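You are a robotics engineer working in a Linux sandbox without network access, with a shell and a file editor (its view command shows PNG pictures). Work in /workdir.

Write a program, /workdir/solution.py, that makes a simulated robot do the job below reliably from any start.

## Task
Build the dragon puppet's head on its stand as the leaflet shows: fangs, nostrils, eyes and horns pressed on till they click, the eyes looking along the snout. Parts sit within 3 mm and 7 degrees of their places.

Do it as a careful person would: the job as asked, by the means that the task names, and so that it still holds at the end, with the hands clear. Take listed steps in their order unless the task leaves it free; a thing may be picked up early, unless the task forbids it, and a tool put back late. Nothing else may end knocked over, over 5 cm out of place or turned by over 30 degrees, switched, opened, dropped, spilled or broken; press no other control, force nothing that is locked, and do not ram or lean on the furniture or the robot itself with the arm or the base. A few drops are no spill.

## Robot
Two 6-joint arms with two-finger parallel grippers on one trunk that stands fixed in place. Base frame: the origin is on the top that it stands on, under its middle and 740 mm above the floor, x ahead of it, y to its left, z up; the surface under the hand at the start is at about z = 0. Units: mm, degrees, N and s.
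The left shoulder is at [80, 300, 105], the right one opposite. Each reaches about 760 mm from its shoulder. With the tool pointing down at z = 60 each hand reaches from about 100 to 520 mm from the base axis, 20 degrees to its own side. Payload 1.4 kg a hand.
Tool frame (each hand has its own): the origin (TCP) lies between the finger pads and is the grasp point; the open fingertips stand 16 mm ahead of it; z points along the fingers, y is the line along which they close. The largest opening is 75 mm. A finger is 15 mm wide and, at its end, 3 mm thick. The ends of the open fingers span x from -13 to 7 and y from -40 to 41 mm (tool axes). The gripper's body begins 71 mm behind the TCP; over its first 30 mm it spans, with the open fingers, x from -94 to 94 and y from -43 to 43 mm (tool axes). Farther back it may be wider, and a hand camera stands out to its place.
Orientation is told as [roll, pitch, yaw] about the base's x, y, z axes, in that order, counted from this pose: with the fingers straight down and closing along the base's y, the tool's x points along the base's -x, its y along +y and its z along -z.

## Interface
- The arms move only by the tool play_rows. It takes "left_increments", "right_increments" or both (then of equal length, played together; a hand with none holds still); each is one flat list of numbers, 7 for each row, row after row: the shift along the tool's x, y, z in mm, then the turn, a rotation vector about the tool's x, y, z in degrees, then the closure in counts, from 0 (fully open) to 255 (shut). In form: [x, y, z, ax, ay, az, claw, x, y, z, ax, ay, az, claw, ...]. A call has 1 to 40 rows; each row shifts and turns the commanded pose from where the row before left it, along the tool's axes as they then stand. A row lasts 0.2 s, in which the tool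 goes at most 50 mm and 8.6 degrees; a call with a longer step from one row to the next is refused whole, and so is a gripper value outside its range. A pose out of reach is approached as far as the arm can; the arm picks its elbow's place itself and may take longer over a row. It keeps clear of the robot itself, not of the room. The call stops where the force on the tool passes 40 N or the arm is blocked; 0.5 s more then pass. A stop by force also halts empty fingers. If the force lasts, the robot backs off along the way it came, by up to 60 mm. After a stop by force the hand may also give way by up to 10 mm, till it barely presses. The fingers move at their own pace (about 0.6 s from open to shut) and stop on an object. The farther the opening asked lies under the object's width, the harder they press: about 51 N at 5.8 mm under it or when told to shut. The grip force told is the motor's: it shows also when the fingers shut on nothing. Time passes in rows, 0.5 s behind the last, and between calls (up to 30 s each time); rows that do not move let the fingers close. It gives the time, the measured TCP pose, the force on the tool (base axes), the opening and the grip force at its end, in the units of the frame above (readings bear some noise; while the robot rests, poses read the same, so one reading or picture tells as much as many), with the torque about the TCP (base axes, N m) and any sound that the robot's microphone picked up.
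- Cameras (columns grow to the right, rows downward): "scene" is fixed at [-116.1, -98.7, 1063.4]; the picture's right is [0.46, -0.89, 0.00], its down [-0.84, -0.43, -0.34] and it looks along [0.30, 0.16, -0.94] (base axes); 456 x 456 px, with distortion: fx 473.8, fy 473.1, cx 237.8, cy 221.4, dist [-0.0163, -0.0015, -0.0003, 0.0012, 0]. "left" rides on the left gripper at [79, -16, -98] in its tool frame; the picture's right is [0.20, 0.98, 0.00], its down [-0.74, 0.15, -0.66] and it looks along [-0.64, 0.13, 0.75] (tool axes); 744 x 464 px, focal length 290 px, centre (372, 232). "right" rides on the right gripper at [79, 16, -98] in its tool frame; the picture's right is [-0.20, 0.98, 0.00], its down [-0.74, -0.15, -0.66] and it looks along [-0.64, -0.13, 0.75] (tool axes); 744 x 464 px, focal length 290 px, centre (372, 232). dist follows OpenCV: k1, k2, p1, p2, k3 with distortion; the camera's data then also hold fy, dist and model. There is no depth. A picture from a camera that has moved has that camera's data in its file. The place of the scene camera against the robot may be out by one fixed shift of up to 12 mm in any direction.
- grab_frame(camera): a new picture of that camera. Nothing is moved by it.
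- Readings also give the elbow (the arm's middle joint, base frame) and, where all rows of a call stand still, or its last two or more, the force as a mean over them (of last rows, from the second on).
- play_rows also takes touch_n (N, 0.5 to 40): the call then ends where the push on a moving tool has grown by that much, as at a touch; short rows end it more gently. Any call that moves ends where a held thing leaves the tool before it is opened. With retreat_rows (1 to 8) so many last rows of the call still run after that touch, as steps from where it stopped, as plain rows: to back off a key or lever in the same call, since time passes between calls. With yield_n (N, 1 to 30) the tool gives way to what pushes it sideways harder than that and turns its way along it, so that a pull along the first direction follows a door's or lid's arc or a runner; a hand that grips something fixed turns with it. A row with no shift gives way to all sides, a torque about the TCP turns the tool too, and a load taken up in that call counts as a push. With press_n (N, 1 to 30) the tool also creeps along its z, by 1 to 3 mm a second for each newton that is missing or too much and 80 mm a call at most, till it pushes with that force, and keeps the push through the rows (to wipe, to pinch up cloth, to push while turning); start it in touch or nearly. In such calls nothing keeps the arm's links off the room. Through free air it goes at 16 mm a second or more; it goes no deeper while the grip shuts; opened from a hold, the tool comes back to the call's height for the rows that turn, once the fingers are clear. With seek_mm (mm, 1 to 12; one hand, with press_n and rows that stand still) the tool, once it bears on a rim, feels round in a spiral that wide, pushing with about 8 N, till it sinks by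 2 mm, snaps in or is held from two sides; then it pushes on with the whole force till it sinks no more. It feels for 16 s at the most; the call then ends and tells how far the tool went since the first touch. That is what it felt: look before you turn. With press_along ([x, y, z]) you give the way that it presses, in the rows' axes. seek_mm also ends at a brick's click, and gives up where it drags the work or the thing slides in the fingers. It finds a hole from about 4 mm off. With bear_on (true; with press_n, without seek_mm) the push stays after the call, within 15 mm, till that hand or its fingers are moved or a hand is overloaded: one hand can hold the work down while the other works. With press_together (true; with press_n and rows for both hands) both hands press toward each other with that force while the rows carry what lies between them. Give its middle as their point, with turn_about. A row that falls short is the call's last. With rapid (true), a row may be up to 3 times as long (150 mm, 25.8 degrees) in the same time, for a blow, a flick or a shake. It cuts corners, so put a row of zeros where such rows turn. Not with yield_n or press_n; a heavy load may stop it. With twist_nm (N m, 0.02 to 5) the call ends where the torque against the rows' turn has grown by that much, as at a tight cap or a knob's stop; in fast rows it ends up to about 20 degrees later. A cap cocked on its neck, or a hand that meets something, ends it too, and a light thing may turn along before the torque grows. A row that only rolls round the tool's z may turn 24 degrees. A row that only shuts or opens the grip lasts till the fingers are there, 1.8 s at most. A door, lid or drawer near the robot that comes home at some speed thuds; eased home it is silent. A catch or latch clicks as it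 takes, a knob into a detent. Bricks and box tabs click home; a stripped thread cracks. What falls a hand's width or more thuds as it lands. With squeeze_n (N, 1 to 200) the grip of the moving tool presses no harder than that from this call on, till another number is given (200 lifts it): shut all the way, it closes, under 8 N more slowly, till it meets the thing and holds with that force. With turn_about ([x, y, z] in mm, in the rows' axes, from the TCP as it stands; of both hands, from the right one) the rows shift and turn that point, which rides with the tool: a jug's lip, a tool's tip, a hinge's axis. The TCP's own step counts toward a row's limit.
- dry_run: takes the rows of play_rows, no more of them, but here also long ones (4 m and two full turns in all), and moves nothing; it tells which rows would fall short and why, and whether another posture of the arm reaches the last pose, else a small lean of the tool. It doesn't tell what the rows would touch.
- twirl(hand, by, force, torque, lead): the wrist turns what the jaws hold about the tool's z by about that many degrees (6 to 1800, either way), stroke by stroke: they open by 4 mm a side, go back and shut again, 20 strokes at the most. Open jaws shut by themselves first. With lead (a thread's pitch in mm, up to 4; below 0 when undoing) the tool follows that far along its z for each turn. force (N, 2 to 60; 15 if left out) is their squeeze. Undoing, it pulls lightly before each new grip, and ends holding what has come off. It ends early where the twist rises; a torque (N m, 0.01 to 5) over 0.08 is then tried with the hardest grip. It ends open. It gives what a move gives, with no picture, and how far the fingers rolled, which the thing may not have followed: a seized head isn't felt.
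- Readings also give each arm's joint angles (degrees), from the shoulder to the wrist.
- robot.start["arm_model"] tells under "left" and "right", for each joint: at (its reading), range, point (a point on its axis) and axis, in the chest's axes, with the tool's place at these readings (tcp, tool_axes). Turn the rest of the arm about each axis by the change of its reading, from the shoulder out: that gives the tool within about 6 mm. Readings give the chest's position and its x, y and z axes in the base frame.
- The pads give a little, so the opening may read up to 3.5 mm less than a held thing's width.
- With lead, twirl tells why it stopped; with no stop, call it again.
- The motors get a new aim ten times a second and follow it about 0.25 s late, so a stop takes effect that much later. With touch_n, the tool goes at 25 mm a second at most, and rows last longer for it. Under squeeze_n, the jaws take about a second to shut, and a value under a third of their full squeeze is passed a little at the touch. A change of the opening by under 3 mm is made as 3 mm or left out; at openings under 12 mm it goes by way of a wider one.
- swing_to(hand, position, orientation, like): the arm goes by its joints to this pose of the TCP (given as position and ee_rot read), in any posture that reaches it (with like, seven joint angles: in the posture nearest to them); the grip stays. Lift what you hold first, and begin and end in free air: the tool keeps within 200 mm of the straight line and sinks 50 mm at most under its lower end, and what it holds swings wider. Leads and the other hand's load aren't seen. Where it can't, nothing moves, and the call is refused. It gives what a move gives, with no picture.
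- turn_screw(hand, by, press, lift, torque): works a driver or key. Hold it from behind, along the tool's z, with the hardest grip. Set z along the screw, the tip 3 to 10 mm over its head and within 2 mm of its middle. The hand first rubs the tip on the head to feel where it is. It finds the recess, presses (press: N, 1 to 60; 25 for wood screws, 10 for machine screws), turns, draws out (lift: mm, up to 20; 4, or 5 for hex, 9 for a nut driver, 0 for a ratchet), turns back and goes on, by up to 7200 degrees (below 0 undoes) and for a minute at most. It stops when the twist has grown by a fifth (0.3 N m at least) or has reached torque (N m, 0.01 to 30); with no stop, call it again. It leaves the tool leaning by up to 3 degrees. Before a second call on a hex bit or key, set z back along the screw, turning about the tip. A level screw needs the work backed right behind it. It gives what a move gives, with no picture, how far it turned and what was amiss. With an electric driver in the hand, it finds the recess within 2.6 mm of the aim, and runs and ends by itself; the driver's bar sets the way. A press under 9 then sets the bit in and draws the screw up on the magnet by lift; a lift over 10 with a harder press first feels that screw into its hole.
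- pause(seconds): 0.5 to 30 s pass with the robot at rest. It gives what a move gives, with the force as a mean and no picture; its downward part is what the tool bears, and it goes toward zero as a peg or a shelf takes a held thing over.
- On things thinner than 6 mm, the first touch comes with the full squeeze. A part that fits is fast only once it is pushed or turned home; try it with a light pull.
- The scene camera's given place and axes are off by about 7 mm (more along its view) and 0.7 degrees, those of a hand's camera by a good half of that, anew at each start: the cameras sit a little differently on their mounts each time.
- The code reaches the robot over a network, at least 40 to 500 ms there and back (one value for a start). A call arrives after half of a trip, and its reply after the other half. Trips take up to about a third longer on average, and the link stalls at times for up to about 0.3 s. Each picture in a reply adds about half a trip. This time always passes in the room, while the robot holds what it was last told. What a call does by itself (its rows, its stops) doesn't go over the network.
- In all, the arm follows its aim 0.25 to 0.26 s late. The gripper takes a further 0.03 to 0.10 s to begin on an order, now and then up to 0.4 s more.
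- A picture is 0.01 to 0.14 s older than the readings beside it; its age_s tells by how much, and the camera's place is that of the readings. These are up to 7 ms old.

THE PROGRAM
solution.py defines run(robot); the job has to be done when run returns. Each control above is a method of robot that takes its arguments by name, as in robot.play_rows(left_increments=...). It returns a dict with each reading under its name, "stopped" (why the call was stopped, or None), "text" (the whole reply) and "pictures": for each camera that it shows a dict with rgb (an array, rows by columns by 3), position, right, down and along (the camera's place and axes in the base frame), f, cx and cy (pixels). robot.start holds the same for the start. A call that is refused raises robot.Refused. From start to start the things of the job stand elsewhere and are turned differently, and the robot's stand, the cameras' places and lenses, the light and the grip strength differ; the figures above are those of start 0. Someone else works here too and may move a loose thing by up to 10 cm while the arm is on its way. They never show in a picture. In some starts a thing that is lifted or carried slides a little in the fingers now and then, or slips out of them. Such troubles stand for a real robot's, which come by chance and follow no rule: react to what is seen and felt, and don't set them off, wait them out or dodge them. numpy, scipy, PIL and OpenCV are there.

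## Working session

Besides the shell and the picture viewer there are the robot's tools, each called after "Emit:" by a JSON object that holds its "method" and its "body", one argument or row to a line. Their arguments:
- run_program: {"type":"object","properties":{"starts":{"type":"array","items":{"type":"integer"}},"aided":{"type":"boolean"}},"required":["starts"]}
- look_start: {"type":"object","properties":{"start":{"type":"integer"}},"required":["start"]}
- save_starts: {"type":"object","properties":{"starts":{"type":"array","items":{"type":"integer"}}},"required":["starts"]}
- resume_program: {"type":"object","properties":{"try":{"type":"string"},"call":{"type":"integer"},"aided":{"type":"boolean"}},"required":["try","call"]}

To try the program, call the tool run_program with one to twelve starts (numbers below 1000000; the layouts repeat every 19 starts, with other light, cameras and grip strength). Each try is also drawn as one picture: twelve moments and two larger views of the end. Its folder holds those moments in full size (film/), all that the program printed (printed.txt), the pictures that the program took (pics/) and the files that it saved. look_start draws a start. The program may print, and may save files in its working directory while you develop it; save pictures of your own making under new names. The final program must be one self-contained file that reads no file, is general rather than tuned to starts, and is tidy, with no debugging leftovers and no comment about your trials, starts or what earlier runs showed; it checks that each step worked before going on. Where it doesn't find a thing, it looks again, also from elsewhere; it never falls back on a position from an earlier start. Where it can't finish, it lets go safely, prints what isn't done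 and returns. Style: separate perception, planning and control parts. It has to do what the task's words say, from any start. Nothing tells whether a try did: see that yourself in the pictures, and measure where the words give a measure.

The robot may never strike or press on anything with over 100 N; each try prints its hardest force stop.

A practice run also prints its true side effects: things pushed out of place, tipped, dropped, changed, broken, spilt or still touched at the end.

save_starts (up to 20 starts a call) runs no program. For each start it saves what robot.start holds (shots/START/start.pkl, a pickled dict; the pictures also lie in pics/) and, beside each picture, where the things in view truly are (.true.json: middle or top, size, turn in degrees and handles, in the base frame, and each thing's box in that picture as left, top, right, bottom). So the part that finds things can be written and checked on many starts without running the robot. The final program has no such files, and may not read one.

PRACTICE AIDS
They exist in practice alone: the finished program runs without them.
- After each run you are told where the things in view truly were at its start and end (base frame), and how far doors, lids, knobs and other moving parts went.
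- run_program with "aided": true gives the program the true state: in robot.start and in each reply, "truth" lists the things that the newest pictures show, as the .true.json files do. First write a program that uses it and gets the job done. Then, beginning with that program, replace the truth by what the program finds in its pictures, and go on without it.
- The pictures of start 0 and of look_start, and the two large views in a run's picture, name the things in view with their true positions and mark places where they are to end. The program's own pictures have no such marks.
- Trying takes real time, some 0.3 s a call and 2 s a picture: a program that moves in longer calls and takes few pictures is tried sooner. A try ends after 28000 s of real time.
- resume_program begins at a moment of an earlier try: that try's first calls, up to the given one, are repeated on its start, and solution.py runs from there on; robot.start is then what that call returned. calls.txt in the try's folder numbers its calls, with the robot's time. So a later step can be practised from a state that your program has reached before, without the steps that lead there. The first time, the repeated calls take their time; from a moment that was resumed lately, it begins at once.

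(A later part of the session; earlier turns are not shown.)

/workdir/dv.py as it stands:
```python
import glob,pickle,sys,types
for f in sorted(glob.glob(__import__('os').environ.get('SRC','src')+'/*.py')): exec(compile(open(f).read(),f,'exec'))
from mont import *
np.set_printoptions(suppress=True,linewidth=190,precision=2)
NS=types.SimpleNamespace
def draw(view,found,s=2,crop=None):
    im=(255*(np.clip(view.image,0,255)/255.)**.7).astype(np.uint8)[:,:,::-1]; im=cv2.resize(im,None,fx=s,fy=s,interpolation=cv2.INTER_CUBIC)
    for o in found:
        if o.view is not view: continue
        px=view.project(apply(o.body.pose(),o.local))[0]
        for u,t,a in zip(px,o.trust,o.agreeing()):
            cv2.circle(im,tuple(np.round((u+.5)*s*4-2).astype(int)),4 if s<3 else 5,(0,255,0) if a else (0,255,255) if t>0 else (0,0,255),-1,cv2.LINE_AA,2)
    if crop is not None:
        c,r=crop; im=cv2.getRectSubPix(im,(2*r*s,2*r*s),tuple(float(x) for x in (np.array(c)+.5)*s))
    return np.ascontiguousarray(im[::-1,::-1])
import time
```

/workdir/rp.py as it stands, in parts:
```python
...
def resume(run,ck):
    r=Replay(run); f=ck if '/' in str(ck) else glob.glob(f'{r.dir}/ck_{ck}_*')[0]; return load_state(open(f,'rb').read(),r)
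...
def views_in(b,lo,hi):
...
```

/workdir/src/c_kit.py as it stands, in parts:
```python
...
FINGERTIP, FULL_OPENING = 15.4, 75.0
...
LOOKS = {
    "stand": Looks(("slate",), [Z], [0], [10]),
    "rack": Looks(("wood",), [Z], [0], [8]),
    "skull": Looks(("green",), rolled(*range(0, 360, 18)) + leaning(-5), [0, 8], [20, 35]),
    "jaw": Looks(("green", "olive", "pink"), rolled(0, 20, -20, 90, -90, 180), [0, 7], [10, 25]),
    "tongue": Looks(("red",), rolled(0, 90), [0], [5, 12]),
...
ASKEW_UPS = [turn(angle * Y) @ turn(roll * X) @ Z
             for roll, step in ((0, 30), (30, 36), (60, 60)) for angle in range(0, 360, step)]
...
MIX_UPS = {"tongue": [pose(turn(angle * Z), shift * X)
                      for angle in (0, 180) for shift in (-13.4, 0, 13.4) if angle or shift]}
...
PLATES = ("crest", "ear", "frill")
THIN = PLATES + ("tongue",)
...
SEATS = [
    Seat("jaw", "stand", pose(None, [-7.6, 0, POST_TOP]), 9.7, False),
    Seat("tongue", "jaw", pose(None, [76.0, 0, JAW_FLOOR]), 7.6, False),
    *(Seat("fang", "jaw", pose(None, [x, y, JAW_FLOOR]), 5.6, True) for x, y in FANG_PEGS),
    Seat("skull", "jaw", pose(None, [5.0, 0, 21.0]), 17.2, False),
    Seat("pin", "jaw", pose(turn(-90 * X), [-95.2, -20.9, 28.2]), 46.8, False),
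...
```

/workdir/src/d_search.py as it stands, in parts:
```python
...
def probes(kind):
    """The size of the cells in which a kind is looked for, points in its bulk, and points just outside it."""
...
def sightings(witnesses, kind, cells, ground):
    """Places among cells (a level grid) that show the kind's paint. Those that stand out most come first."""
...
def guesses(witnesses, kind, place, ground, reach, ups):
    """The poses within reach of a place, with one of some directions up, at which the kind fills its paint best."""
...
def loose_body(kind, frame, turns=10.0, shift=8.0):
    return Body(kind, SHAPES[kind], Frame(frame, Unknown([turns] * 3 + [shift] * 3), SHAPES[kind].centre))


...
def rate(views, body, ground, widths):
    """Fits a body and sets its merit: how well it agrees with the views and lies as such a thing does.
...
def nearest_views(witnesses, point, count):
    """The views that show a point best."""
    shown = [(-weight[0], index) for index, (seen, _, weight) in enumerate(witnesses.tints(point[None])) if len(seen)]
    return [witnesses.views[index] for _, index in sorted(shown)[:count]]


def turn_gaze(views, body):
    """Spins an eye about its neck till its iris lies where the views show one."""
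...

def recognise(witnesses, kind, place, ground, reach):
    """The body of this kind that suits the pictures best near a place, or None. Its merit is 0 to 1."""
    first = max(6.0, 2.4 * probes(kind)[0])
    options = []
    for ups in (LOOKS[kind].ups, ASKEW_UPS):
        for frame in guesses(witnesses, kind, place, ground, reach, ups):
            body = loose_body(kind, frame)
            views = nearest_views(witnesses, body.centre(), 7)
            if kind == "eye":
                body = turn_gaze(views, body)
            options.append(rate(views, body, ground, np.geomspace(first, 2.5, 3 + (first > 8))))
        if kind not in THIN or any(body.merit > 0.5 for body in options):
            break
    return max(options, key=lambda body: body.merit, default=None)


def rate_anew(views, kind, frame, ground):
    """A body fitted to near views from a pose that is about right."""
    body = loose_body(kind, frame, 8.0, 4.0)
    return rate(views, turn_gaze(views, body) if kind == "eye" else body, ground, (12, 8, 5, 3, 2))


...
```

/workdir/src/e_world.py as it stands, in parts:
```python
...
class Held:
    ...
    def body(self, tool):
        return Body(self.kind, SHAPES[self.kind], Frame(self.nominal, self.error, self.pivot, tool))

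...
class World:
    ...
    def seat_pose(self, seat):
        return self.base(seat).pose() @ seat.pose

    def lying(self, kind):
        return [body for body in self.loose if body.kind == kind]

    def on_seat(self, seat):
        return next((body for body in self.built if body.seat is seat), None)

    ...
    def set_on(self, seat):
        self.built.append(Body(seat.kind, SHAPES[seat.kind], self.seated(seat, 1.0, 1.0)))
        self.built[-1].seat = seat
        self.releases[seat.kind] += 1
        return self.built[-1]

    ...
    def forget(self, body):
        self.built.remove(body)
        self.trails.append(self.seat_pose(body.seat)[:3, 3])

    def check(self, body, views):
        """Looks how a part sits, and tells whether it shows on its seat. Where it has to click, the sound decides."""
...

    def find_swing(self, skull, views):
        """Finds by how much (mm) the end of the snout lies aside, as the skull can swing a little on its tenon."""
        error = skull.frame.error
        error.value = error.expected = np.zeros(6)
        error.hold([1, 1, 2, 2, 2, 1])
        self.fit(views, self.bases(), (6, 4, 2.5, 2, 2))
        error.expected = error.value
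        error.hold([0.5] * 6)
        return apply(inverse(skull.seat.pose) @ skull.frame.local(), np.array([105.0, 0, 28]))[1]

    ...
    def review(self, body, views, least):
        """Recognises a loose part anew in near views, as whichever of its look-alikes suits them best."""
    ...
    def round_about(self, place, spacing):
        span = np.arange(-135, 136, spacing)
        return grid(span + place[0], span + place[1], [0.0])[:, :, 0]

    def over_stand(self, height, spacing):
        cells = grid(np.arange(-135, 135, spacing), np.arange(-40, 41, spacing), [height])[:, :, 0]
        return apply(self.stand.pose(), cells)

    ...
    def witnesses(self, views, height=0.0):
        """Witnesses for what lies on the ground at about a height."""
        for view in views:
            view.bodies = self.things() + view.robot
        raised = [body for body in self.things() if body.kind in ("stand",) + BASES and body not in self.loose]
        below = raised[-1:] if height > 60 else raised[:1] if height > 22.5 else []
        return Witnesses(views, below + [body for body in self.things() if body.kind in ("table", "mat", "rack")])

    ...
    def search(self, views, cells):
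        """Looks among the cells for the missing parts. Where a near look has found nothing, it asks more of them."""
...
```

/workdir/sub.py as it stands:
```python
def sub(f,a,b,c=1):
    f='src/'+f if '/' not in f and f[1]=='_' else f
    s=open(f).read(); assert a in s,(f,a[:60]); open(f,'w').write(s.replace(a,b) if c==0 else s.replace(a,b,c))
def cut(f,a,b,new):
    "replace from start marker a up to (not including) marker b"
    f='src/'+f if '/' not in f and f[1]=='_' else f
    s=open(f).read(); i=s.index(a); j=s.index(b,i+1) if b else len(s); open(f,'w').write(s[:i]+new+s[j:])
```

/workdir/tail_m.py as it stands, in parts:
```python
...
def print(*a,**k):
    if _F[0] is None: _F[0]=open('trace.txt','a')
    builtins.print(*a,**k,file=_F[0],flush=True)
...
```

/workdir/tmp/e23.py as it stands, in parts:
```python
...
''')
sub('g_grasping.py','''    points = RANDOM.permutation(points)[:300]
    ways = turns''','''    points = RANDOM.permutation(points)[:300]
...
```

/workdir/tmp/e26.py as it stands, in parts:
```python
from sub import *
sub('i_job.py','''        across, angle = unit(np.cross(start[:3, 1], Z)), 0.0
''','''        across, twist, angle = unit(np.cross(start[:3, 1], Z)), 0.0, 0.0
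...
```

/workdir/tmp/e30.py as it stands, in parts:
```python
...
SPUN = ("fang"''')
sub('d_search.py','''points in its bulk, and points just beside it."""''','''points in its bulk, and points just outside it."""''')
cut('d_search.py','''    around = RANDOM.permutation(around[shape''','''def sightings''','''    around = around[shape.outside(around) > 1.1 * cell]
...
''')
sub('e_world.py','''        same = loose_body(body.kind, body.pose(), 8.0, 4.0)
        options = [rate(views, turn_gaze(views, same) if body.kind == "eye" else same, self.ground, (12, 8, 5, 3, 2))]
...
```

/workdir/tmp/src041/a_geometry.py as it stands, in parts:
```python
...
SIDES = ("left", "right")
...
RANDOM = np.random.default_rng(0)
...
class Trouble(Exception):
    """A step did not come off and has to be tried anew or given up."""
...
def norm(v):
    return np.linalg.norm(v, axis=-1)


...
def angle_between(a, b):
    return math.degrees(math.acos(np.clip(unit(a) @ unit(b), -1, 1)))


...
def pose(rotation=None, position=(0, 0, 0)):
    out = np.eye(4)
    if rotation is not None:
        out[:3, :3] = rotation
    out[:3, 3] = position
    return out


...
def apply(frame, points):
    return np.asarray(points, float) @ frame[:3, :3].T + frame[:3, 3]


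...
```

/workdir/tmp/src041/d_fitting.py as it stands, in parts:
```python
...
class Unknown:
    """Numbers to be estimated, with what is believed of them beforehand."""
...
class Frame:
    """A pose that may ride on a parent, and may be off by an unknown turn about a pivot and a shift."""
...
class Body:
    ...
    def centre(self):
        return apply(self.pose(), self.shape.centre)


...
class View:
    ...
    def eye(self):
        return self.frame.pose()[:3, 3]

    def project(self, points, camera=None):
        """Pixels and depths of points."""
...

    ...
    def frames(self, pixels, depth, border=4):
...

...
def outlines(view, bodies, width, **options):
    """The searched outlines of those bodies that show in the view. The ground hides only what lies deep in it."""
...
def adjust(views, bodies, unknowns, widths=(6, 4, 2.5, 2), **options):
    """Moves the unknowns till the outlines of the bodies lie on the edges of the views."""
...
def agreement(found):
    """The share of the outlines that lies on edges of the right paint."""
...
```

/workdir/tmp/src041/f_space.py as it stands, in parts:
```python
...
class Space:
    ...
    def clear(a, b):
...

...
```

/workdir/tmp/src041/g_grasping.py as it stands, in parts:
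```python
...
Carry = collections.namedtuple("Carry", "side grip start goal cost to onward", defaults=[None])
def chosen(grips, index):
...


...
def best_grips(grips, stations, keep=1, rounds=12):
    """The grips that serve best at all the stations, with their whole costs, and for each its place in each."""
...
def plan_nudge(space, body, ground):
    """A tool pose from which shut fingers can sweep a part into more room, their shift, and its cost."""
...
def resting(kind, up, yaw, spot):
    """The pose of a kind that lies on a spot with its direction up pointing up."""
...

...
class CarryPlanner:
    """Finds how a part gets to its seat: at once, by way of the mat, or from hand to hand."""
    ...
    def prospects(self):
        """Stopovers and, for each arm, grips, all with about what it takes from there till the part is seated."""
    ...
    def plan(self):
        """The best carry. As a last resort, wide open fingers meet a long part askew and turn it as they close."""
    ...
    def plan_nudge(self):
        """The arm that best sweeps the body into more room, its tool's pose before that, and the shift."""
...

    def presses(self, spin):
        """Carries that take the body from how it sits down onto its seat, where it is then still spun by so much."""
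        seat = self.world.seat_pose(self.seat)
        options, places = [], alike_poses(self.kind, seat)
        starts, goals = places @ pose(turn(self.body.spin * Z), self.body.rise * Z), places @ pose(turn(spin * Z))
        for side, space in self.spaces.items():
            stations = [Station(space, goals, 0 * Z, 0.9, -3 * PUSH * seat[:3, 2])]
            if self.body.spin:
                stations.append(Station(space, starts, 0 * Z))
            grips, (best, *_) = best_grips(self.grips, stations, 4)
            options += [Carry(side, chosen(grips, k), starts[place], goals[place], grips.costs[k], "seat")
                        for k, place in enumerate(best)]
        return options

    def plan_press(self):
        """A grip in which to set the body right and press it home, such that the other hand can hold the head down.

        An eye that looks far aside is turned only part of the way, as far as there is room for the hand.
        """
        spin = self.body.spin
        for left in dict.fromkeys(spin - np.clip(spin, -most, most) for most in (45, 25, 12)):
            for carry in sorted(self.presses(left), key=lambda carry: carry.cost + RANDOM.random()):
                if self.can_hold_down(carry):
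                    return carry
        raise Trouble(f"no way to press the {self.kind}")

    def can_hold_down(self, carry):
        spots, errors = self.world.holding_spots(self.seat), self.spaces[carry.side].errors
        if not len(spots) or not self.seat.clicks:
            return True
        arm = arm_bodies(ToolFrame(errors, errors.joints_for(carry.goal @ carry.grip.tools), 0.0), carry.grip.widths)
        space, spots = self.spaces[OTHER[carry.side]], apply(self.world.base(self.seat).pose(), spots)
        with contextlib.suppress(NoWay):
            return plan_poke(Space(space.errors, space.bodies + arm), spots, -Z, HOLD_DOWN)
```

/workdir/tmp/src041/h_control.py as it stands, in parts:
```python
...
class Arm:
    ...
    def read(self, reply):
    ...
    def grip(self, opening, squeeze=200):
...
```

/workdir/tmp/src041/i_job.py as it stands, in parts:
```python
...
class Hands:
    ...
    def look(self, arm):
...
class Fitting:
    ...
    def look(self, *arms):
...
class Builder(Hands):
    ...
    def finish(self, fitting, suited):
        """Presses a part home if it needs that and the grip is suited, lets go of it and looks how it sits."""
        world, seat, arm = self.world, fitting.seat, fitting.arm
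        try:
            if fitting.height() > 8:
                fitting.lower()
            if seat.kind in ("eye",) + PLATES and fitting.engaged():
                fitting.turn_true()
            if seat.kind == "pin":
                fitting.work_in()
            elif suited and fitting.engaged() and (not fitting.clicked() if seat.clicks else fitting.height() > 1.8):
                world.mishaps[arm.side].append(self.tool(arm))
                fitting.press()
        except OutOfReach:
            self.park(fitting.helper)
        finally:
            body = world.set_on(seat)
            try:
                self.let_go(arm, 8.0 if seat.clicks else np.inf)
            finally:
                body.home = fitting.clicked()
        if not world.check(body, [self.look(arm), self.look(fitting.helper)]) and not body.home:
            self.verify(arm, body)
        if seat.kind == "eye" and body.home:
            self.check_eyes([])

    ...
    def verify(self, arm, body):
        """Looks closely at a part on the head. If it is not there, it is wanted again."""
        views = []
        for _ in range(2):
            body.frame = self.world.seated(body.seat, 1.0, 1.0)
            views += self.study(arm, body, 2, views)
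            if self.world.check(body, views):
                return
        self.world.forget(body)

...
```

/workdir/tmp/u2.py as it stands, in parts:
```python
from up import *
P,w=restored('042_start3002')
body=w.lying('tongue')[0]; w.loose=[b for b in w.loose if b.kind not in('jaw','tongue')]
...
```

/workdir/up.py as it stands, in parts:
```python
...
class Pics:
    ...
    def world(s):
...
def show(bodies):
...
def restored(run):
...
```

```bash
cd /workdir && cat > tmp/e31.py <<'EOF'
from sub import *
sub('e_world.py','''    def find_swing(self''','''    def is_mixed_up(self, body, views):
        """Whether a part on the head clearly lies at a pose that its right one is easily mixed up with."""
        merits, seated = [], body.frame
        for view in views:
            view.focus = None
        for other in [np.eye(4), *MIX_UPS.get(body.kind, ())]:
            body.frame = Frame(body.seat.pose @ other, Unknown([3.0] * 6), body.shape.centre, seated.parent)
            merits.append(agreement(adjust(views, [body], [body.frame.error], (10, 6, 4, 2.5))))
        body.frame = seated
        return max(merits) > merits[0] + 0.06

    def find_swing(self''')
sub('i_job.py','''        if not world.check(body, [self.look(arm), self.look(fitting.helper)]) and not body.home:
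            self.verify(arm, body)
''','''        shows = world.check(body, [self.look(arm), self.look(fitting.helper)])
        if not (shows or body.home) or seat.kind in MIX_UPS:
            self.verify(arm, body)
''')
sub('i_job.py','''            if self.world.check(body, views):
                return
        self.world.forget(body)''','''            if self.world.check(body, views) and not self.world.is_mixed_up(body, views):
                return
        self.world.forget(body)''')
sub('g_grasping.py','''        An eye that looks far aside is turned only part of the way, as far as there is room for the hand.
        """
        spin = self.body.spin
''','''        An eye that looks far aside is turned only part of the way, as far as there is room for the hand.
        A plate may lean in its slot, so the fingers open wide: one that lands on its edge would tip the head.
        """
        spin, grips = self.body.spin, self.grips
        if self.kind in PLATES:
            spare = RANDOM.choice([10.0, 18.0, 28.0], len(grips.costs))
            self.grips = grips._replace(openings=np.minimum(grips.widths + spare, FULL_OPENING),
                                        costs=grips.costs + 150 / (spare - 5) ** 1.5)
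''')
EOF
PYTHONPATH=.:$PYTHONPATH python3 tmp/e31.py
export OMP_NUM_THREADS=1 OPENBLAS_NUM_THREADS=1
cat > tmp/u5.py <<'EOF'
from up import *
def merits(w,body,views):
    out=[]; seated=body.frame
    for v in views: v.focus=None
    for other in [np.eye(4),*MIX_UPS['tongue']]:
        body.frame=Frame(body.seat.pose@other,Unknown([3.0]*6),body.shape.centre,seated.parent)
        out.append(agreement(adjust(views,[body],[body.frame.error],(10,6,4,2.5))))
    body.frame=seated; return np.array(out)
if sys.argv[1]=='u':
    P,w=restored('042_start3002'); w.loose=[b for b in w.loose if b.kind not in('jaw','tongue')]
    w.set_on(SEATS[0]); body=w.set_on(SEATS[1])
    for lo,hi in ((185,185),(185,188),(188,193),(193,196),(185,200),(209,212),(219,233)):
        views=P.views(w,lo,hi,28.0); body.frame=w.seated(body.seat,1,1); ok=w.check(body,views); print(lo,hi,ok,body.home,merits(w,body,views),w.is_mixed_up(body,views))
else:
    from rp import *
    for d in sorted(glob.glob('runs/03[23]_*')):
        run=d.split('/')[1]
        try:
            cks=sorted((int(f.split('ck_')[1].split('_')[0]),f) for f in glob.glob(d+'/ck_*'))
            n,f=[c for c in cks if 'tongue' in c[1]][-1]
            b,_=resume(run,f); w=b.world; body=w.on_seat(SEATS[1])
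            if body is None or not body.home:
                n,f=cks[cks.index((n,f))+1]; b,_=resume(run,f); w=b.world; body=w.on_seat(SEATS[1])
            b.rig.robot.n=n-6; views=views_in(b,n-2,n+8); out=[]
            for vs in (views[:2],views[2:],views):
                body.frame=w.seated(body.seat,1,1); w.check(body,vs); m=merits(w,body,vs); out.append(f'{m[0]:.2f} {m[1:].max()-m[0]:+.2f}')
            print(run,n,f.split('_')[-1],len(views),out,flush=True)
        except Exception as e: print(run,'ERR',repr(e))
EOF
(PYTHONPATH=.:$PYTHONPATH python3 tmp/u5.py u > tmp/o1.txt 2>&1 & PYTHONPATH=.:$PYTHONPATH python3 tmp/u5.py a > tmp/o2.txt 2>&1; wait); cat tmp/o1.txt tmp/o2.txt; ls runs/033_start14/ck_* | head -8
```

```text
185 185 True True [0.47 0.39 0.54 0.41 0.47 0.65] True
185 188 True False [0.52 0.46 0.62 0.48 0.51 0.7 ] True
188 193 True False [0.66 0.63 0.74 0.61 0.63 0.74] True
193 196 True False [0.42 0.36 0.53 0.39 0.42 0.72] True
185 200 True False [0.49 0.44 0.6  0.47 0.47 0.68] True
209 212 False False [0.13 0.08 0.38 0.11 0.11 0.36] True
219 233 True False [0.68 0.36 0.65 0.49 0.56 0.61] False
032_start1 ERR IndexError('list index out of range')
032_start11 ERR IndexError('list index out of range')
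032_start14 ERR IndexError('list index out of range')
032_start15 ERR IndexError('list index out of range')
032_start18 ERR IndexError('list index out of range')
032_start2 ERR IndexError('list index out of range')
032_start21 ERR IndexError('list index out of range')
032_start3 ERR IndexError('list index out of range')
032_start4 ERR IndexError('list index out of range')
032_start6 ERR IndexError('list index out of range')
032_start7 ERR IndexError('list index out of range')
032_start9 ERR IndexError('list index out of range')
033_start14 ERR IndexError('list index out of range')
033_start18 ERR IndexError('list index out of range')
033_start31 ERR IndexError('list index out of range')
033_start38 ERR IndexError('list index out of range')
033_start4 ERR IndexError('list index out of range')
033_start43 ERR IndexError('list index out of range')
033_start46 ERR IndexError('list index out of range')
033_start48 ERR IndexError('list index out of range')
033_start50 ERR IndexError('list index out of range')
033_start51 ERR IndexError('list index out of range')
033_start54 ERR IndexError('list index out of range')
033_start55 ERR IndexError('list index out of range')
runs/033_start14/ck_1025_s12.bin
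runs/033_start14/ck_1048_s12.bin
runs/033_start14/ck_1073_s13.bin
runs/033_start14/ck_1094_s13.bin
runs/033_start14/ck_110_s1.bin
runs/033_start14/ck_1117_s14.bin
runs/033_start14/ck_1145_s14.bin
runs/033_start14/ck_1174_s15.bin
```

```bash
cd /workdir && export OMP_NUM_THREADS=1 OPENBLAS_NUM_THREADS=1 && python3 - <<'EOF'
s=open('tmp/u5.py').read()
s=s.replace("""n,f=[c for c in cks if 'tongue' in c[1]][-1]""","""n,f=[c for c in cks if c[1].endswith('_s1.bin')][-1]""")
open('tmp/u5.py','w').write(s)
EOF
PYTHONPATH=.:$PYTHONPATH python3 tmp/u5.py a 2>&1 | tail -30
```

```text
032_start1 146 s2.bin 5 ['0.59 -0.09', '0.47 +0.02', '0.59 -0.07']
032_start11 127 s2.bin 4 ['0.50 -0.07', '0.57 +0.04', '0.53 -0.09']
032_start14 143 s2.bin 5 ['0.41 -0.06', '0.70 +0.00', '0.48 -0.12']
032_start15 160 s2.bin 5 ['0.45 -0.11', '0.64 +0.06', '0.47 -0.07']
032_start18 151 s2.bin 5 ['0.66 -0.06', '0.65 -0.01', '0.64 -0.05']
032_start2 140 s2.bin 5 ['0.48 -0.07', '0.00 +0.00', '0.47 -0.06']
032_start21 151 s2.bin 5 ['0.65 -0.08', '0.62 +0.02', '0.64 -0.08']
032_start3 149 s2.bin 5 ['0.57 -0.15', '0.50 +0.06', '0.54 -0.11']
032_start4 202 s2.bin 5 ['0.52 -0.04', '0.63 +0.02', '0.55 -0.06']
032_start6 184 s2.bin 5 ['0.57 -0.17', '0.61 +0.03', '0.47 -0.09']
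032_start7 201 s2.bin 5 ['0.64 -0.10', '0.54 +0.24', '0.61 -0.08']
032_start9 140 s2.bin 5 ['0.52 -0.09', '0.79 -0.02', '0.55 -0.09']
033_start14 167 s2.bin 5 ['0.59 -0.17', '0.70 +0.01', '0.63 -0.07']
033_start18 149 s2.bin 5 ['0.47 -0.04', '0.74 -0.01', '0.54 -0.07']
033_start31 139 s2.bin 5 ['0.65 -0.10', '0.59 +0.04', '0.63 -0.08']
033_start38 174 s2.bin 5 ['0.70 -0.11', '0.79 +0.06', '0.68 -0.11']
033_start4 139 s2.bin 5 ['0.50 -0.00', '0.72 -0.01', '0.52 -0.10']
033_start43 163 s2.bin 5 ['0.40 -0.05', '0.67 +0.06', '0.44 -0.03']
033_start46 186 s2.bin 5 ['0.45 -0.13', '0.71 +0.06', '0.53 -0.10']
033_start48 252 s2.bin 5 ['0.49 -0.13', '0.00 +0.00', '0.50 -0.13']
033_start50 167 s2.bin 5 ['0.54 -0.15', '0.00 +0.00', '0.54 -0.14']
033_start51 153 s2.bin 5 ['0.57 -0.08', '0.73 +0.03', '0.60 -0.09']
033_start54 172 s2.bin 5 ['0.51 -0.05', '0.00 +0.00', '0.49 -0.04']
033_start55 175 s2.bin 5 ['0.49 -0.06', '0.71 -0.02', '0.53 -0.07']
```

```bash
cd /workdir && export OMP_NUM_THREADS=1 OPENBLAS_NUM_THREADS=1 && sed -i 's/merits\[0\] + 0.06/merits[0] + 0.08/' src/e_world.py && cat > tmp/u6.py <<'EOF'
from up import *
def tell(c): print('   carry',c.side,c.to,f'cost {c.cost:.1f} width {c.grip.widths} opening {c.grip.openings}','tool z',(c.start@c.grip.tools)[:3,2].round(2),'tcp in part',c.grip.tools[:3,3].round(1),flush=True)
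if sys.argv[1]=='u':
    P,w=restored('042_start3002'); w.loose=[b for b in w.loose if b.kind not in('jaw','tongue')]
    w.set_on(SEATS[0]).home=True
    views=P.views(w,185,200,28.0); t=time.time()
    w.search(views,w.round_about(w.seat_pose(SEATS[1])[:3,3],4)); print('ground',time.time()-t); show(w.lying('tongue'))
    w.search(views,w.over_stand(200.0,4)); print('over',time.time()-t); show(w.lying('tongue'))
    b=w.review(w.lying('tongue')[0],P.views(w,185,196,28.0),0.16); show([b]); tell(CarryPlanner(w,SEATS[1],b).plan())
    P,w=restored('042_start3002'); w.loose=[b for b in w.loose if b.kind!='jaw']; w.set_on(SEATS[0]).home=True
    b=w.review(w.lying('tongue')[0],P.views(w,119,125),0.16); show([b])
    P,w=restored('042_start3003'); w.loose=w.lying('frill')+w.lying('horn')
    for seat in SEATS[:14]: w.set_on(seat)
    w.search(P.views(w,1256,1284,20.0),w.round_about(np.array([392,-241.5,0.]),4)); show(w.lying('ear'))
    b=w.review(w.lying('ear')[0],P.views(w,1296,1302,20.0),0.16); show([b])
    for _ in range(2): tell(CarryPlanner(w,SEATS[14],b).plan())
else:
    from rp import *
    for run in ('033_start4','032_start2','032_start15','032_start1'):
        cks=sorted((int(f.split('ck_')[1].split('_')[0]),f) for f in glob.glob(f'runs/{run}/ck_*'))
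        b,_=resume(run,cks[-1][1]); w=b.world
        for body in w.built:
            if body.kind in PLATES:
                t=time.time(); w.mishaps.clear()
                try: c=CarryPlanner(w,body.seat,body).plan_press(); print(run,body.kind,round(time.time()-t,1),end=''); tell(c)
                except Trouble as e: print(run,body.kind,e)
EOF
(PYTHONPATH=.:$PYTHONPATH python3 tmp/u6.py u > tmp/o1.txt 2>&1 & PYTHONPATH=.:$PYTHONPATH python3 tmp/u6.py a > tmp/o2.txt 2>&1; wait); cat tmp/o1.txt tmp/o2.txt
```

```text
ground 0.1204066276550293
over 3.017882823944092
Traceback (most recent call last):
  File "/workdir/tmp/u6.py", line 9, in <module>
    b=w.review(w.lying('tongue')[0],P.views(w,185,196,28.0),0.16); show([b]); tell(CarryPlanner(w,SEATS[1],b).plan())
               ~~~~~~~~~~~~~~~~~^^^
IndexError: list index out of range
033_start4 crest 1.0   carry left seat cost 4.8 width 4.0 opening 32.0 tool z [ 0.02 -0.32 -0.95] tcp in part [14.1  0.  28.1]
033_start4 ear 0.5   carry left seat cost 6.6 width 4.0 opening 22.0 tool z [ 0.02 -0.36 -0.93] tcp in part [ 1.7  0.  34.7]
033_start4 ear 0.3   carry left seat cost 4.1 width 4.0 opening 32.0 tool z [ 0.02 -0.3  -0.95] tcp in part [ 0.2  0.  38.6]
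033_start4 frill 1.0   carry left seat cost 4.2 width 4.0 opening 32.0 tool z [ 0.45  0.07 -0.89] tcp in part [17.7  0.  33.6]
032_start2 crest 0.2   carry left seat cost 2.3 width 4.0 opening 32.0 tool z [-0.   -0.26 -0.96] tcp in part [-1.2  0.  29.3]
032_start2 ear 0.2   carry left seat cost 3.6 width 4.0 opening 32.0 tool z [-0.   -0.35 -0.94] tcp in part [ 0.1  0.  33.3]
032_start2 ear 0.3   carry left seat cost 3.1 width 4.0 opening 32.0 tool z [-0.   -0.4  -0.91] tcp in part [ 0.8  0.  36.9]
032_start2 frill 0.2   carry left seat cost 2.5 width 4.0 opening 32.0 tool z [ 0.3  -0.   -0.95] tcp in part [10.6  0.  47. ]
032_start15 crest 0.2   carry right seat cost 2.9 width 4.0 opening 32.0 tool z [ 0.    0.3  -0.95] tcp in part [-0.6  0.  28.9]
032_start15 ear no way to press the ear
032_start15 ear 0.4   carry right seat cost 5.8 width 4.0 opening 32.0 tool z [ 0.    0.52 -0.86] tcp in part [ 3.9  0.  40.1]
032_start15 frill 0.1   carry right seat cost 2.4 width 4.0 opening 32.0 tool z [ 0.29  0.   -0.96] tcp in part [ 5.3  0.  53.7]
032_start1 crest 0.2   carry left seat cost 2.5 width 4.0 opening 32.0 tool z [-0.   -0.26 -0.97] tcp in part [-1.2  0.  29.3]
032_start1 ear 0.4   carry right seat cost 8.5 width 4.0 opening 22.0 tool z [ 0.    0.46 -0.89] tcp in part [ 1.2  0.  41.8]
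032_start1 ear 0.3   carry right seat cost 5.9 width 4.0 opening 32.0 tool z [ 0.    0.41 -0.91] tcp in part [ 1.6  0.  42.1]
032_start1 frill 0.1   carry right seat cost 2.5 width 4.0 opening 32.0 tool z [ 0.3   0.   -0.95] tcp in part [10.6  0.  47. ]
```

```bash
cd /workdir && export OMP_NUM_THREADS=1 OPENBLAS_NUM_THREADS=1 && cat > tmp/u7.py <<'EOF'
from up import *
P,w=restored('042_start3002'); w.loose=[b for b in w.loose if b.kind not in('jaw','tongue')]
w.set_on(SEATS[0]).home=True
for lo,hi in ((185,200),(185,233),(233,330)):
    views=P.views(w,lo,hi,28.0); cells=w.over_stand(200.0,4)
    wit=w.witnesses(views,200); places=sightings(wit,'tongue',cells,w.ground); print(len(views),[p.round() for p in places])
    for p in places[:2]:
        b=recognise(wit,'tongue',p,w.ground,6+0.5*62)
        if b: show([b])
print(w.seat_pose(SEATS[1])[:3,3])
EOF
PYTHONPATH=.:$PYTHONPATH python3 tmp/u7.py
```

```text
7 [array([352., 140.,  83.])]
  tongue   [347.6 143.1  96.3] x [ 0.34  0.91 -0.25] z [-0.94  0.34 -0.03] merit 0.19
15 [array([351., 145.,  83.])]
  tongue   [345.6 170.8  86. ] x [-0.35 -0.94  0.03] z [ 0.42 -0.12  0.9 ] merit 0.56
34 [array([364., 160.,  75.]), array([377.,  92.,  63.]), array([399., 223.,   9.])]
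  tongue   [359.7 173.2  89.5] x [ 0.01 -1.    0.08] z [0.04 0.08 1.  ] merit 0.65
  tongue   [386.3 118.1  60.8] x [ 0.25 -0.88 -0.41] z [0.97 0.21 0.16] merit 0.26
[358.75 158.29  82.66]
```

```bash
cd /workdir && export OMP_NUM_THREADS=1 OPENBLAS_NUM_THREADS=1 && sed -i 's/views=P.views(w,185,200,28.0); t=time.time()/views=P.views(w,233,330,28.0); t=time.time()/' tmp/u6.py && sed -i 's/spare = RANDOM.choice(\[10.0, 18.0, 28.0\]/spare = RANDOM.choice([7.0, 12.0, 18.0, 28.0]/' src/g_grasping.py && (PYTHONPATH=.:$PYTHONPATH python3 tmp/u6.py u > tmp/o1.txt 2>&1 & PYTHONPATH=.:$PYTHONPATH python3 tmp/u6.py a > tmp/o2.txt 2>&1; wait); cat tmp/o1.txt; cut -c1-100 tmp/o2.txt
```

```text
ground 3.867847204208374
  tongue   [375.  187.8  61.2] x [-0.46  0.38  0.8 ] z [-0.17 -0.92  0.35] merit 0.43
over 4.012109756469727
  tongue   [375.  187.8  61.2] x [-0.46  0.38  0.8 ] z [-0.17 -0.92  0.35] merit 0.43
Traceback (most recent call last):
  File "/workdir/tmp/u6.py", line 9, in <module>
    b=w.review(w.lying('tongue')[0],P.views(w,185,196,28.0),0.16); show([b]); tell(CarryPlanner(w,SEATS[1],b).plan())
  File "src/e_world.py", line 342, in review
    raise Trouble(f"the {body.kind} is not where it was")
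dv.Trouble: the tongue is not where it was
033_start4 crest 1.2   carry left seat cost 4.8 width 4.0 opening 32.0 tool z [ 0.02 -0.32 -0.95] tc
033_start4 ear 0.9   carry left seat cost 6.7 width 4.0 opening 22.0 tool z [ 0.02 -0.38 -0.93] tcp 
033_start4 ear 0.5   carry left seat cost 6.2 width 4.0 opening 22.0 tool z [ 0.02 -0.38 -0.93] tcp 
033_start4 frill 1.5   carry left seat cost 3.5 width 4.0 opening 32.0 tool z [ 0.39  0.08 -0.92] tc
032_start2 crest 0.3   carry left seat cost 2.6 width 4.0 opening 32.0 tool z [-0.   -0.16 -0.99] tc
032_start2 ear 0.4   carry left seat cost 3.9 width 4.0 opening 32.0 tool z [-0.   -0.39 -0.92] tcp 
032_start2 ear 0.3   carry left seat cost 3.0 width 4.0 opening 32.0 tool z [-0.   -0.29 -0.96] tcp 
032_start2 frill 0.1   carry left seat cost 2.5 width 4.0 opening 32.0 tool z [ 0.28 -0.   -0.96] tc
032_start15 crest 0.3   carry right seat cost 3.4 width 4.0 opening 32.0 tool z [ 0.    0.36 -0.93] 
032_start15 ear no way to press the ear
032_start15 ear 0.4   carry right seat cost 56.3 width 4.0 opening 11.0 tool z [ 0.    0.52 -0.85] t
032_start15 frill 0.1   carry right seat cost 2.1 width 4.0 opening 32.0 tool z [ 0.25  0.   -0.97] 
032_start1 crest 0.3   carry left seat cost 2.5 width 4.0 opening 32.0 tool z [-0.   -0.26 -0.97] tc
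032_start1 ear 0.3   carry right seat cost 6.0 width 4.0 opening 32.0 tool z [ 0.    0.52 -0.85] tcp
032_start1 ear 0.3   carry right seat cost 5.0 width 4.0 opening 32.0 tool z [ 0.    0.43 -0.9 ] tcp
032_start1 frill 0.1   carry right seat cost 2.5 width 4.0 opening 32.0 tool z [ 0.26  0.   -0.97] t
```

```bash
cd /workdir && cat > tmp/e32.py <<'EOF'
from sub import *
cut('g_grasping.py','''        spin, grips = self.body.spin, self.grips
''','''    def can_hold_down''','''        spin, choices = self.body.spin, [self.grips]
        if self.kind in PLATES:
            choices[:0] = [self.grips._replace(openings=np.minimum(self.grips.widths + spare, FULL_OPENING))
                           for spare in (28, 18)]
        stages = dict.fromkeys(spin - np.clip(spin, -most, most) for most in (45, 25, 12))
        for grips, left in itertools.product(choices, stages):
            for carry in sorted(self.presses(grips, left), key=lambda carry: carry.cost + RANDOM.random()):
                if self.can_hold_down(carry):
                    return carry
        raise Trouble(f"no way to press the {self.kind}")

''')
sub('g_grasping.py','def presses(self, spin):','def presses(self, grips, spin):')
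sub('g_grasping.py','''            grips, (best, *_) = best_grips(self.grips, stations, 4)
            options += [Carry(side, chosen(grips, k), starts[place], goals[place], grips.costs[k], "seat")
''','''            good, (best, *_) = best_grips(grips, stations, 4)
            options += [Carry(side, chosen(good, k), starts[place], goals[place], good.costs[k], "seat")
''')
cut('d_search.py','''def recognise(''','''def rate_anew''','''def recognise(witnesses, kind, place, ground, reach):
    """The body of this kind that suits the pictures best near a place, or None. Its merit is 0 to 1."""
    def rated(ups):
        for frame in guesses(witnesses, kind, place, ground, reach, ups):
            body = loose_body(kind, frame)
            views = nearest_views(witnesses, body.centre(), 7)
            body = turn_gaze(views, body) if kind == "eye" else body
            yield rate(views, body, ground, np.geomspace(first, 2.5, 3 + (first > 8)))

    first = max(6.0, 2.4 * probes(kind)[0])
    options = list(rated(LOOKS[kind].ups))
    if kind in THIN and all(body.merit < 0.5 for body in options):
        options += [body for body in rated(ASKEW_UPS) if body.merit > 0.48]
    return max(options, key=lambda body: body.merit, default=None)


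''')
EOF
PYTHONPATH=.:$PYTHONPATH python3 tmp/e32.py; export OMP_NUM_THREADS=1 OPENBLAS_NUM_THREADS=1;  (PYTHONPATH=.:$PYTHONPATH python3 tmp/u6.py u > tmp/o1.txt 2>&1 & PYTHONPATH=.:$PYTHONPATH python3 tmp/u6.py a > tmp/o2.txt 2>&1; wait); cat tmp/o1.txt; cut -c1-100 tmp/o2.txt
```

```text
ground 3.8739256858825684
over 10.334827899932861
  tongue   [359.7 173.2  89.5] x [ 0.01 -1.    0.08] z [0.04 0.08 1.  ] merit 0.65
  tongue   [358.9 172.6  89.5] x [ 0.   -1.    0.09] z [-0.01  0.09  1.  ] merit 0.59
   carry left seat cost 3.1 width 15.8 opening 29.8 tool z [ 0.01 -0.09 -1.  ] tcp in part [ 6.6  0.  18.1]
  tongue   [187.8 425.4  14.1] x [0.5  0.86 0.12] z [-0.26  0.01  0.97] merit 0.73
  ear      [ 392.  -241.9   20.9] x [-0.06  0.16 -0.99] z [-0.4   0.9   0.17] merit 0.69
  ear      [ 393.4 -241.3   20.2] x [-0.07  0.17 -0.98] z [-0.41  0.89  0.18] merit 0.67
Traceback (most recent call last):
  File "/workdir/tmp/u6.py", line 16, in <module>
    for _ in range(2): tell(CarryPlanner(w,SEATS[14],b).plan())
                            ~~~~~~~~~~~~~~~~~~~~~~~~~~~~~~~~^^
  File "src/g_grasping.py", line 429, in plan
    raise NoGrip(f"no way to carry the {self.kind}")
dv.NoGrip: no way to carry the ear
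033_start4 crest 1.8   carry left seat cost 3.5 width 4.0 opening 32.0 tool z [ 0.02 -0.32 -0.95] tc
033_start4 ear 1.2   carry left seat cost 4.3 width 4.0 opening 32.0 tool z [ 0.02 -0.41 -0.91] tcp 
033_start4 ear 0.2   carry left seat cost 2.5 width 4.0 opening 32.0 tool z [ 0.02 -0.29 -0.96] tcp 
033_start4 frill 2.0   carry left seat cost 1.6 width 4.0 opening 32.0 tool z [ 0.32  0.08 -0.94] tc
032_start2 crest 0.3   carry left seat cost 1.3 width 4.0 opening 32.0 tool z [-0.   -0.16 -0.99] tc
032_start2 ear 0.2   carry left seat cost 1.7 width 4.0 opening 32.0 tool z [-0.   -0.34 -0.94] tcp 
032_start2 ear 0.2   carry left seat cost 1.4 width 4.0 opening 32.0 tool z [-0.   -0.3  -0.95] tcp 
032_start2 frill 0.1   carry left seat cost 1.2 width 4.0 opening 32.0 tool z [ 0.31 -0.   -0.95] tc
032_start15 crest 0.6   carry right seat cost 1.5 width 4.0 opening 32.0 tool z [ 0.    0.3  -0.95] 
032_start15 ear no way to press the ear
032_start15 ear no way to press the ear
032_start15 frill 0.1   carry right seat cost 0.8 width 4.0 opening 32.0 tool z [ 0.2   0.   -0.98] 
032_start1 crest 0.2   carry left seat cost 1.5 width 4.0 opening 32.0 tool z [-0.   -0.3  -0.95] tc
032_start1 ear 0.3   carry right seat cost 4.3 width 4.0 opening 32.0 tool z [ 0.    0.47 -0.88] tcp
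032_start1 ear 0.2   carry right seat cost 3.7 width 4.0 opening 32.0 tool z [ 0.    0.47 -0.88] tcp
032_start1 frill 0.1   carry right seat cost 1.4 width 4.0 opening 32.0 tool z [ 0.26  0.   -0.97] t
```

```bash
cd /workdir && export OMP_NUM_THREADS=1 OPENBLAS_NUM_THREADS=1 && cat > tmp/u8.py <<'EOF'
from up import *
def tell(c): print('   carry',c.side,c.to,f'cost {c.cost:.1f} width {c.grip.widths} opening {c.grip.openings}','tool z',(c.start@c.grip.tools)[:3,2].round(2),'tcp in part',c.grip.tools[:3,3].round(1),flush=True)
P,w=restored('042_start3003'); w.loose=w.lying('frill')+w.lying('horn')
for seat in SEATS[:14]: w.set_on(seat)
if sys.argv[1]=='a':
    w.search(P.views(w,1256,1284,20.0),w.round_about(np.array([392,-241.5,0.]),4)); b=w.lying('ear')[0]; show([b])
    p=CarryPlanner(w,SEATS[14],b)
    for side in SIDES:
        g,_=best_grips(p.grips,p.picking[side],50); print(side,'picks',len(g.costs),g.costs[:3], 'takers',len(p.prospects[2][side].costs))
    try: tell(p.plan())
    except NoGrip as e: print(e)
    for _ in range(3):
        side,tool,shift=p.plan_nudge(); print(side,tool[:3,3],tool[:3,2],shift)
else:
    for spot in ([370,-250,9],[360,-235,9],[365,-215,9],[340,-270,9]):
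        for yaw in (20,110,200,290):
            b=loose_body('ear',resting('ear',Y,yaw,np.array(spot,float))); w.loose.append(b); t=time.time()
            try: c=CarryPlanner(w,SEATS[14],b).plan(); print(spot,yaw,round(time.time()-t),end=''); tell(c)
            except NoGrip as e: print(spot,yaw,e)
            w.loose.remove(b)
EOF
(PYTHONPATH=.:$PYTHONPATH python3 tmp/u8.py a > tmp/o1.txt 2>&1 & PYTHONPATH=.:$PYTHONPATH python3 tmp/u8.py b > tmp/o2.txt 2>&1; wait); cat tmp/o1.txt; cut -c1-130 tmp/o2.txt
```

```text
  ear      [ 392.  -241.9   20.9] x [-0.06  0.16 -0.99] z [-0.4   0.9   0.17] merit 0.69
left picks 0 [] takers 400
right picks 50 [0.52 0.57 0.58] takers 400
no way to carry the ear
right [ 392.92 -224.07   30.12] [ 0.51 -0.26 -0.82] [-16.   -27.71   0.  ]
right [ 397.64 -230.13   26.28] [ 0.12  0.05 -0.99] [-16.   -27.71   0.  ]
right [ 399.45 -230.03   27.08] [ 0.02  0.06 -1.  ] [-16.   -27.71   0.  ]
[370, -250, 9] 20 2   carry right seat cost 5.2 width 27.8 opening 41.8 tool z [ 0. -0. -1.] tcp in part [  0.  -14.   24.2]
[370, -250, 9] 110 no way to carry the ear
[370, -250, 9] 200 1   carry right seat cost 5.7 width 27.8 opening 41.8 tool z [-0.  0. -1.] tcp in part [  0.  -14.   24.2]
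[370, -250, 9] 290 2   carry right hand cost 9.4 width 27.8 opening 36.8 tool z [ 0.08  0.03 -1.  ] tcp in part [ 0.  14.2 25.4]
[360, -235, 9] 20 1   carry right seat cost 7.0 width 27.8 opening 36.8 tool z [-0.03  0.08 -1.  ] tcp in part [ 0.  14.1 26.5]
[360, -235, 9] 110 1   carry right seat cost 5.7 width 27.8 opening 41.8 tool z [ 0.  0. -1.] tcp in part [  0.  -14.   24.2]
[360, -235, 9] 200 1   carry right hand cost 8.9 width 27.8 opening 41.8 tool z [-0.04  0.11 -0.99] tcp in part [ 0. 14. 22.]
[360, -235, 9] 290 1   carry right hand cost 9.1 width 27.8 opening 41.8 tool z [ 0.04  0.02 -1.  ] tcp in part [  0.  -13.9  20.2
[365, -215, 9] 20 no way to carry the ear
[365, -215, 9] 110 1   carry right seat cost 5.3 width 27.8 opening 41.8 tool z [ 0.  0. -1.] tcp in part [  0.  -14.   24.2]
[365, -215, 9] 200 no way to carry the ear
[365, -215, 9] 290 1   carry right hand cost 8.4 width 27.8 opening 41.8 tool z [-0.05 -0.02 -1.  ] tcp in part [  0.  -14.2  23.7
[340, -270, 9] 20 1   carry right seat cost 5.2 width 27.8 opening 41.8 tool z [ 0. -0. -1.] tcp in part [  0.  -14.   24.2]
[340, -270, 9] 110 1   carry right seat cost 5.2 width 27.8 opening 41.8 tool z [ 0.  0. -1.] tcp in part [  0.  -14.   24.2]
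[340, -270, 9] 200 1   carry right seat cost 5.2 width 27.8 opening 41.8 tool z [-0.  0. -1.] tcp in part [  0.  -14.   24.2]
[340, -270, 9] 290 1   carry right hand cost 8.3 width 27.8 opening 41.8 tool z [-0.05 -0.02 -1.  ] tcp in part [  0.  -14.2  23.7
```

```bash
cd /workdir && export OMP_NUM_THREADS=1 OPENBLAS_NUM_THREADS=1 && cat > tmp/u9.py <<'EOF'
from rp import *
for d in sorted(glob.glob('runs/03[23]_*'))[int(sys.argv[1])::2]:
    run=d.split('/')[1]
    cks=sorted((int(f.split('ck_')[1].split('_')[0]),f) for f in glob.glob(d+'/ck_*'))
    c2=[c for c in cks if c[1].endswith('_s2.bin')][0]; c3=[c for c in cks if c[1].endswith('_s4.bin')][0]
    b,_=resume(run,c2[1]); w=b.world; body=w.on_seat(SEATS[1]); views=views_in(b,c2[0],c3[0])
    score=[sum(len(o.trust) for o in outlines(v,[body],2.5))*(v.frames(*v.project(apply(body.pose(),body.shape.points))).mean()>0.95) for v in views]
    picked=[]
    for k in np.argsort(score)[::-1]:
        if all(angle_between(views[k].eye()-body.centre(),v.eye()-body.centre())>25 for v in picked): picked.append(views[k])
    out=[]
    for vs in (picked[:2],picked[1:3],picked[2:4]):
        body.frame=w.seated(body.seat,1,1); ok=w.check(body,vs); out.append(f'{int(ok)}{int(body.home)}{int(w.is_mixed_up(body,vs))} rise {body.rise:.1f}')
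    print(run,len(picked),[round(norm(v.eye()-body.centre())) for v in picked[:4]],out,flush=True)
EOF
(PYTHONPATH=.:$PYTHONPATH python3 tmp/u9.py 0 > tmp/o1.txt 2>&1 & PYTHONPATH=.:$PYTHONPATH python3 tmp/u9.py 1 > tmp/o2.txt 2>&1; wait); cat tmp/o1.txt tmp/o2.txt
```

```text
032_start1 8 [127, 222, 228, 238] ['110 rise 0.5', '110 rise 0.0', '100 rise 0.0']
032_start14 7 [119, 212, 189, 230] ['110 rise 0.5', '110 rise 0.2', '110 rise 0.3']
032_start18 5 [128, 205, 235, 202] ['110 rise 0.5', '110 rise 0.7', '110 rise 0.5']
032_start21 9 [129, 206, 303, 302] ['110 rise 0.5', '110 rise 0.7', '110 rise 0.2']
032_start4 9 [121, 276, 317, 178] ['110 rise 0.2', '100 rise 0.0', '110 rise 0.2']
032_start7 6 [118, 193, 203, 170] ['110 rise 0.4', '110 rise 0.4', '110 rise 0.0']
033_start14 9 [122, 122, 185, 197] ['110 rise 0.5', '110 rise 0.2', '100 rise 0.0']
033_start31 9 [120, 270, 186, 358] ['110 rise 0.4', '110 rise 0.0', '100 rise 0.0']
033_start4 9 [121, 225, 273, 196] ['110 rise 0.5', '101 rise 0.0', '110 rise 0.6']
033_start46 8 [124, 218, 194, 209] ['110 rise 0.0', '100 rise 0.0', '110 rise 0.5']
033_start50 8 [124, 260, 304, 244] ['110 rise 0.5', '110 rise 0.5', '110 rise 0.4']
033_start54 9 [136, 197, 318, 354] ['110 rise 0.6', '110 rise 0.1', '110 rise 0.1']
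032_start11 9 [129, 262, 245, 259] ['110 rise 0.1', '110 rise 0.0', '110 rise 0.4']
032_start15 10 [117, 129, 249, 162] ['110 rise 0.4', '110 rise 0.3', '110 rise 0.5']
032_start2 9 [135, 230, 297, 232] ['110 rise 0.3', '110 rise 0.1', '110 rise 0.5']
032_start3 8 [124, 261, 175, 204] ['110 rise 0.4', '100 rise 0.2', '110 rise 0.0']
032_start6 9 [120, 261, 214, 327] ['110 rise 0.0', '110 rise 0.0', '101 rise 0.0']
032_start9 5 [119, 239, 315, 246] ['110 rise 0.6', '110 rise 0.6', '110 rise 0.7']
033_start18 8 [129, 200, 185, 304] ['110 rise 0.5', '110 rise 0.5', '110 rise 0.4']
033_start38 8 [124, 267, 369, 258] ['110 rise 0.0', '110 rise 0.9', '111 rise 0.9']
033_start43 10 [131, 166, 261, 238] ['110 rise 0.3', '110 rise 0.7', '110 rise 0.4']
033_start48 11 [135, 249, 233, 243] ['110 rise 0.3', '110 rise 0.1', '110 rise 0.3']
033_start51 8 [130, 259, 196, 247] ['110 rise 0.2', '110 rise 0.0', '110 rise 0.0']
033_start55 6 [123, 125, 244, 379] ['110 rise 0.5', '110 rise 0.8', '110 rise 0.6']
```

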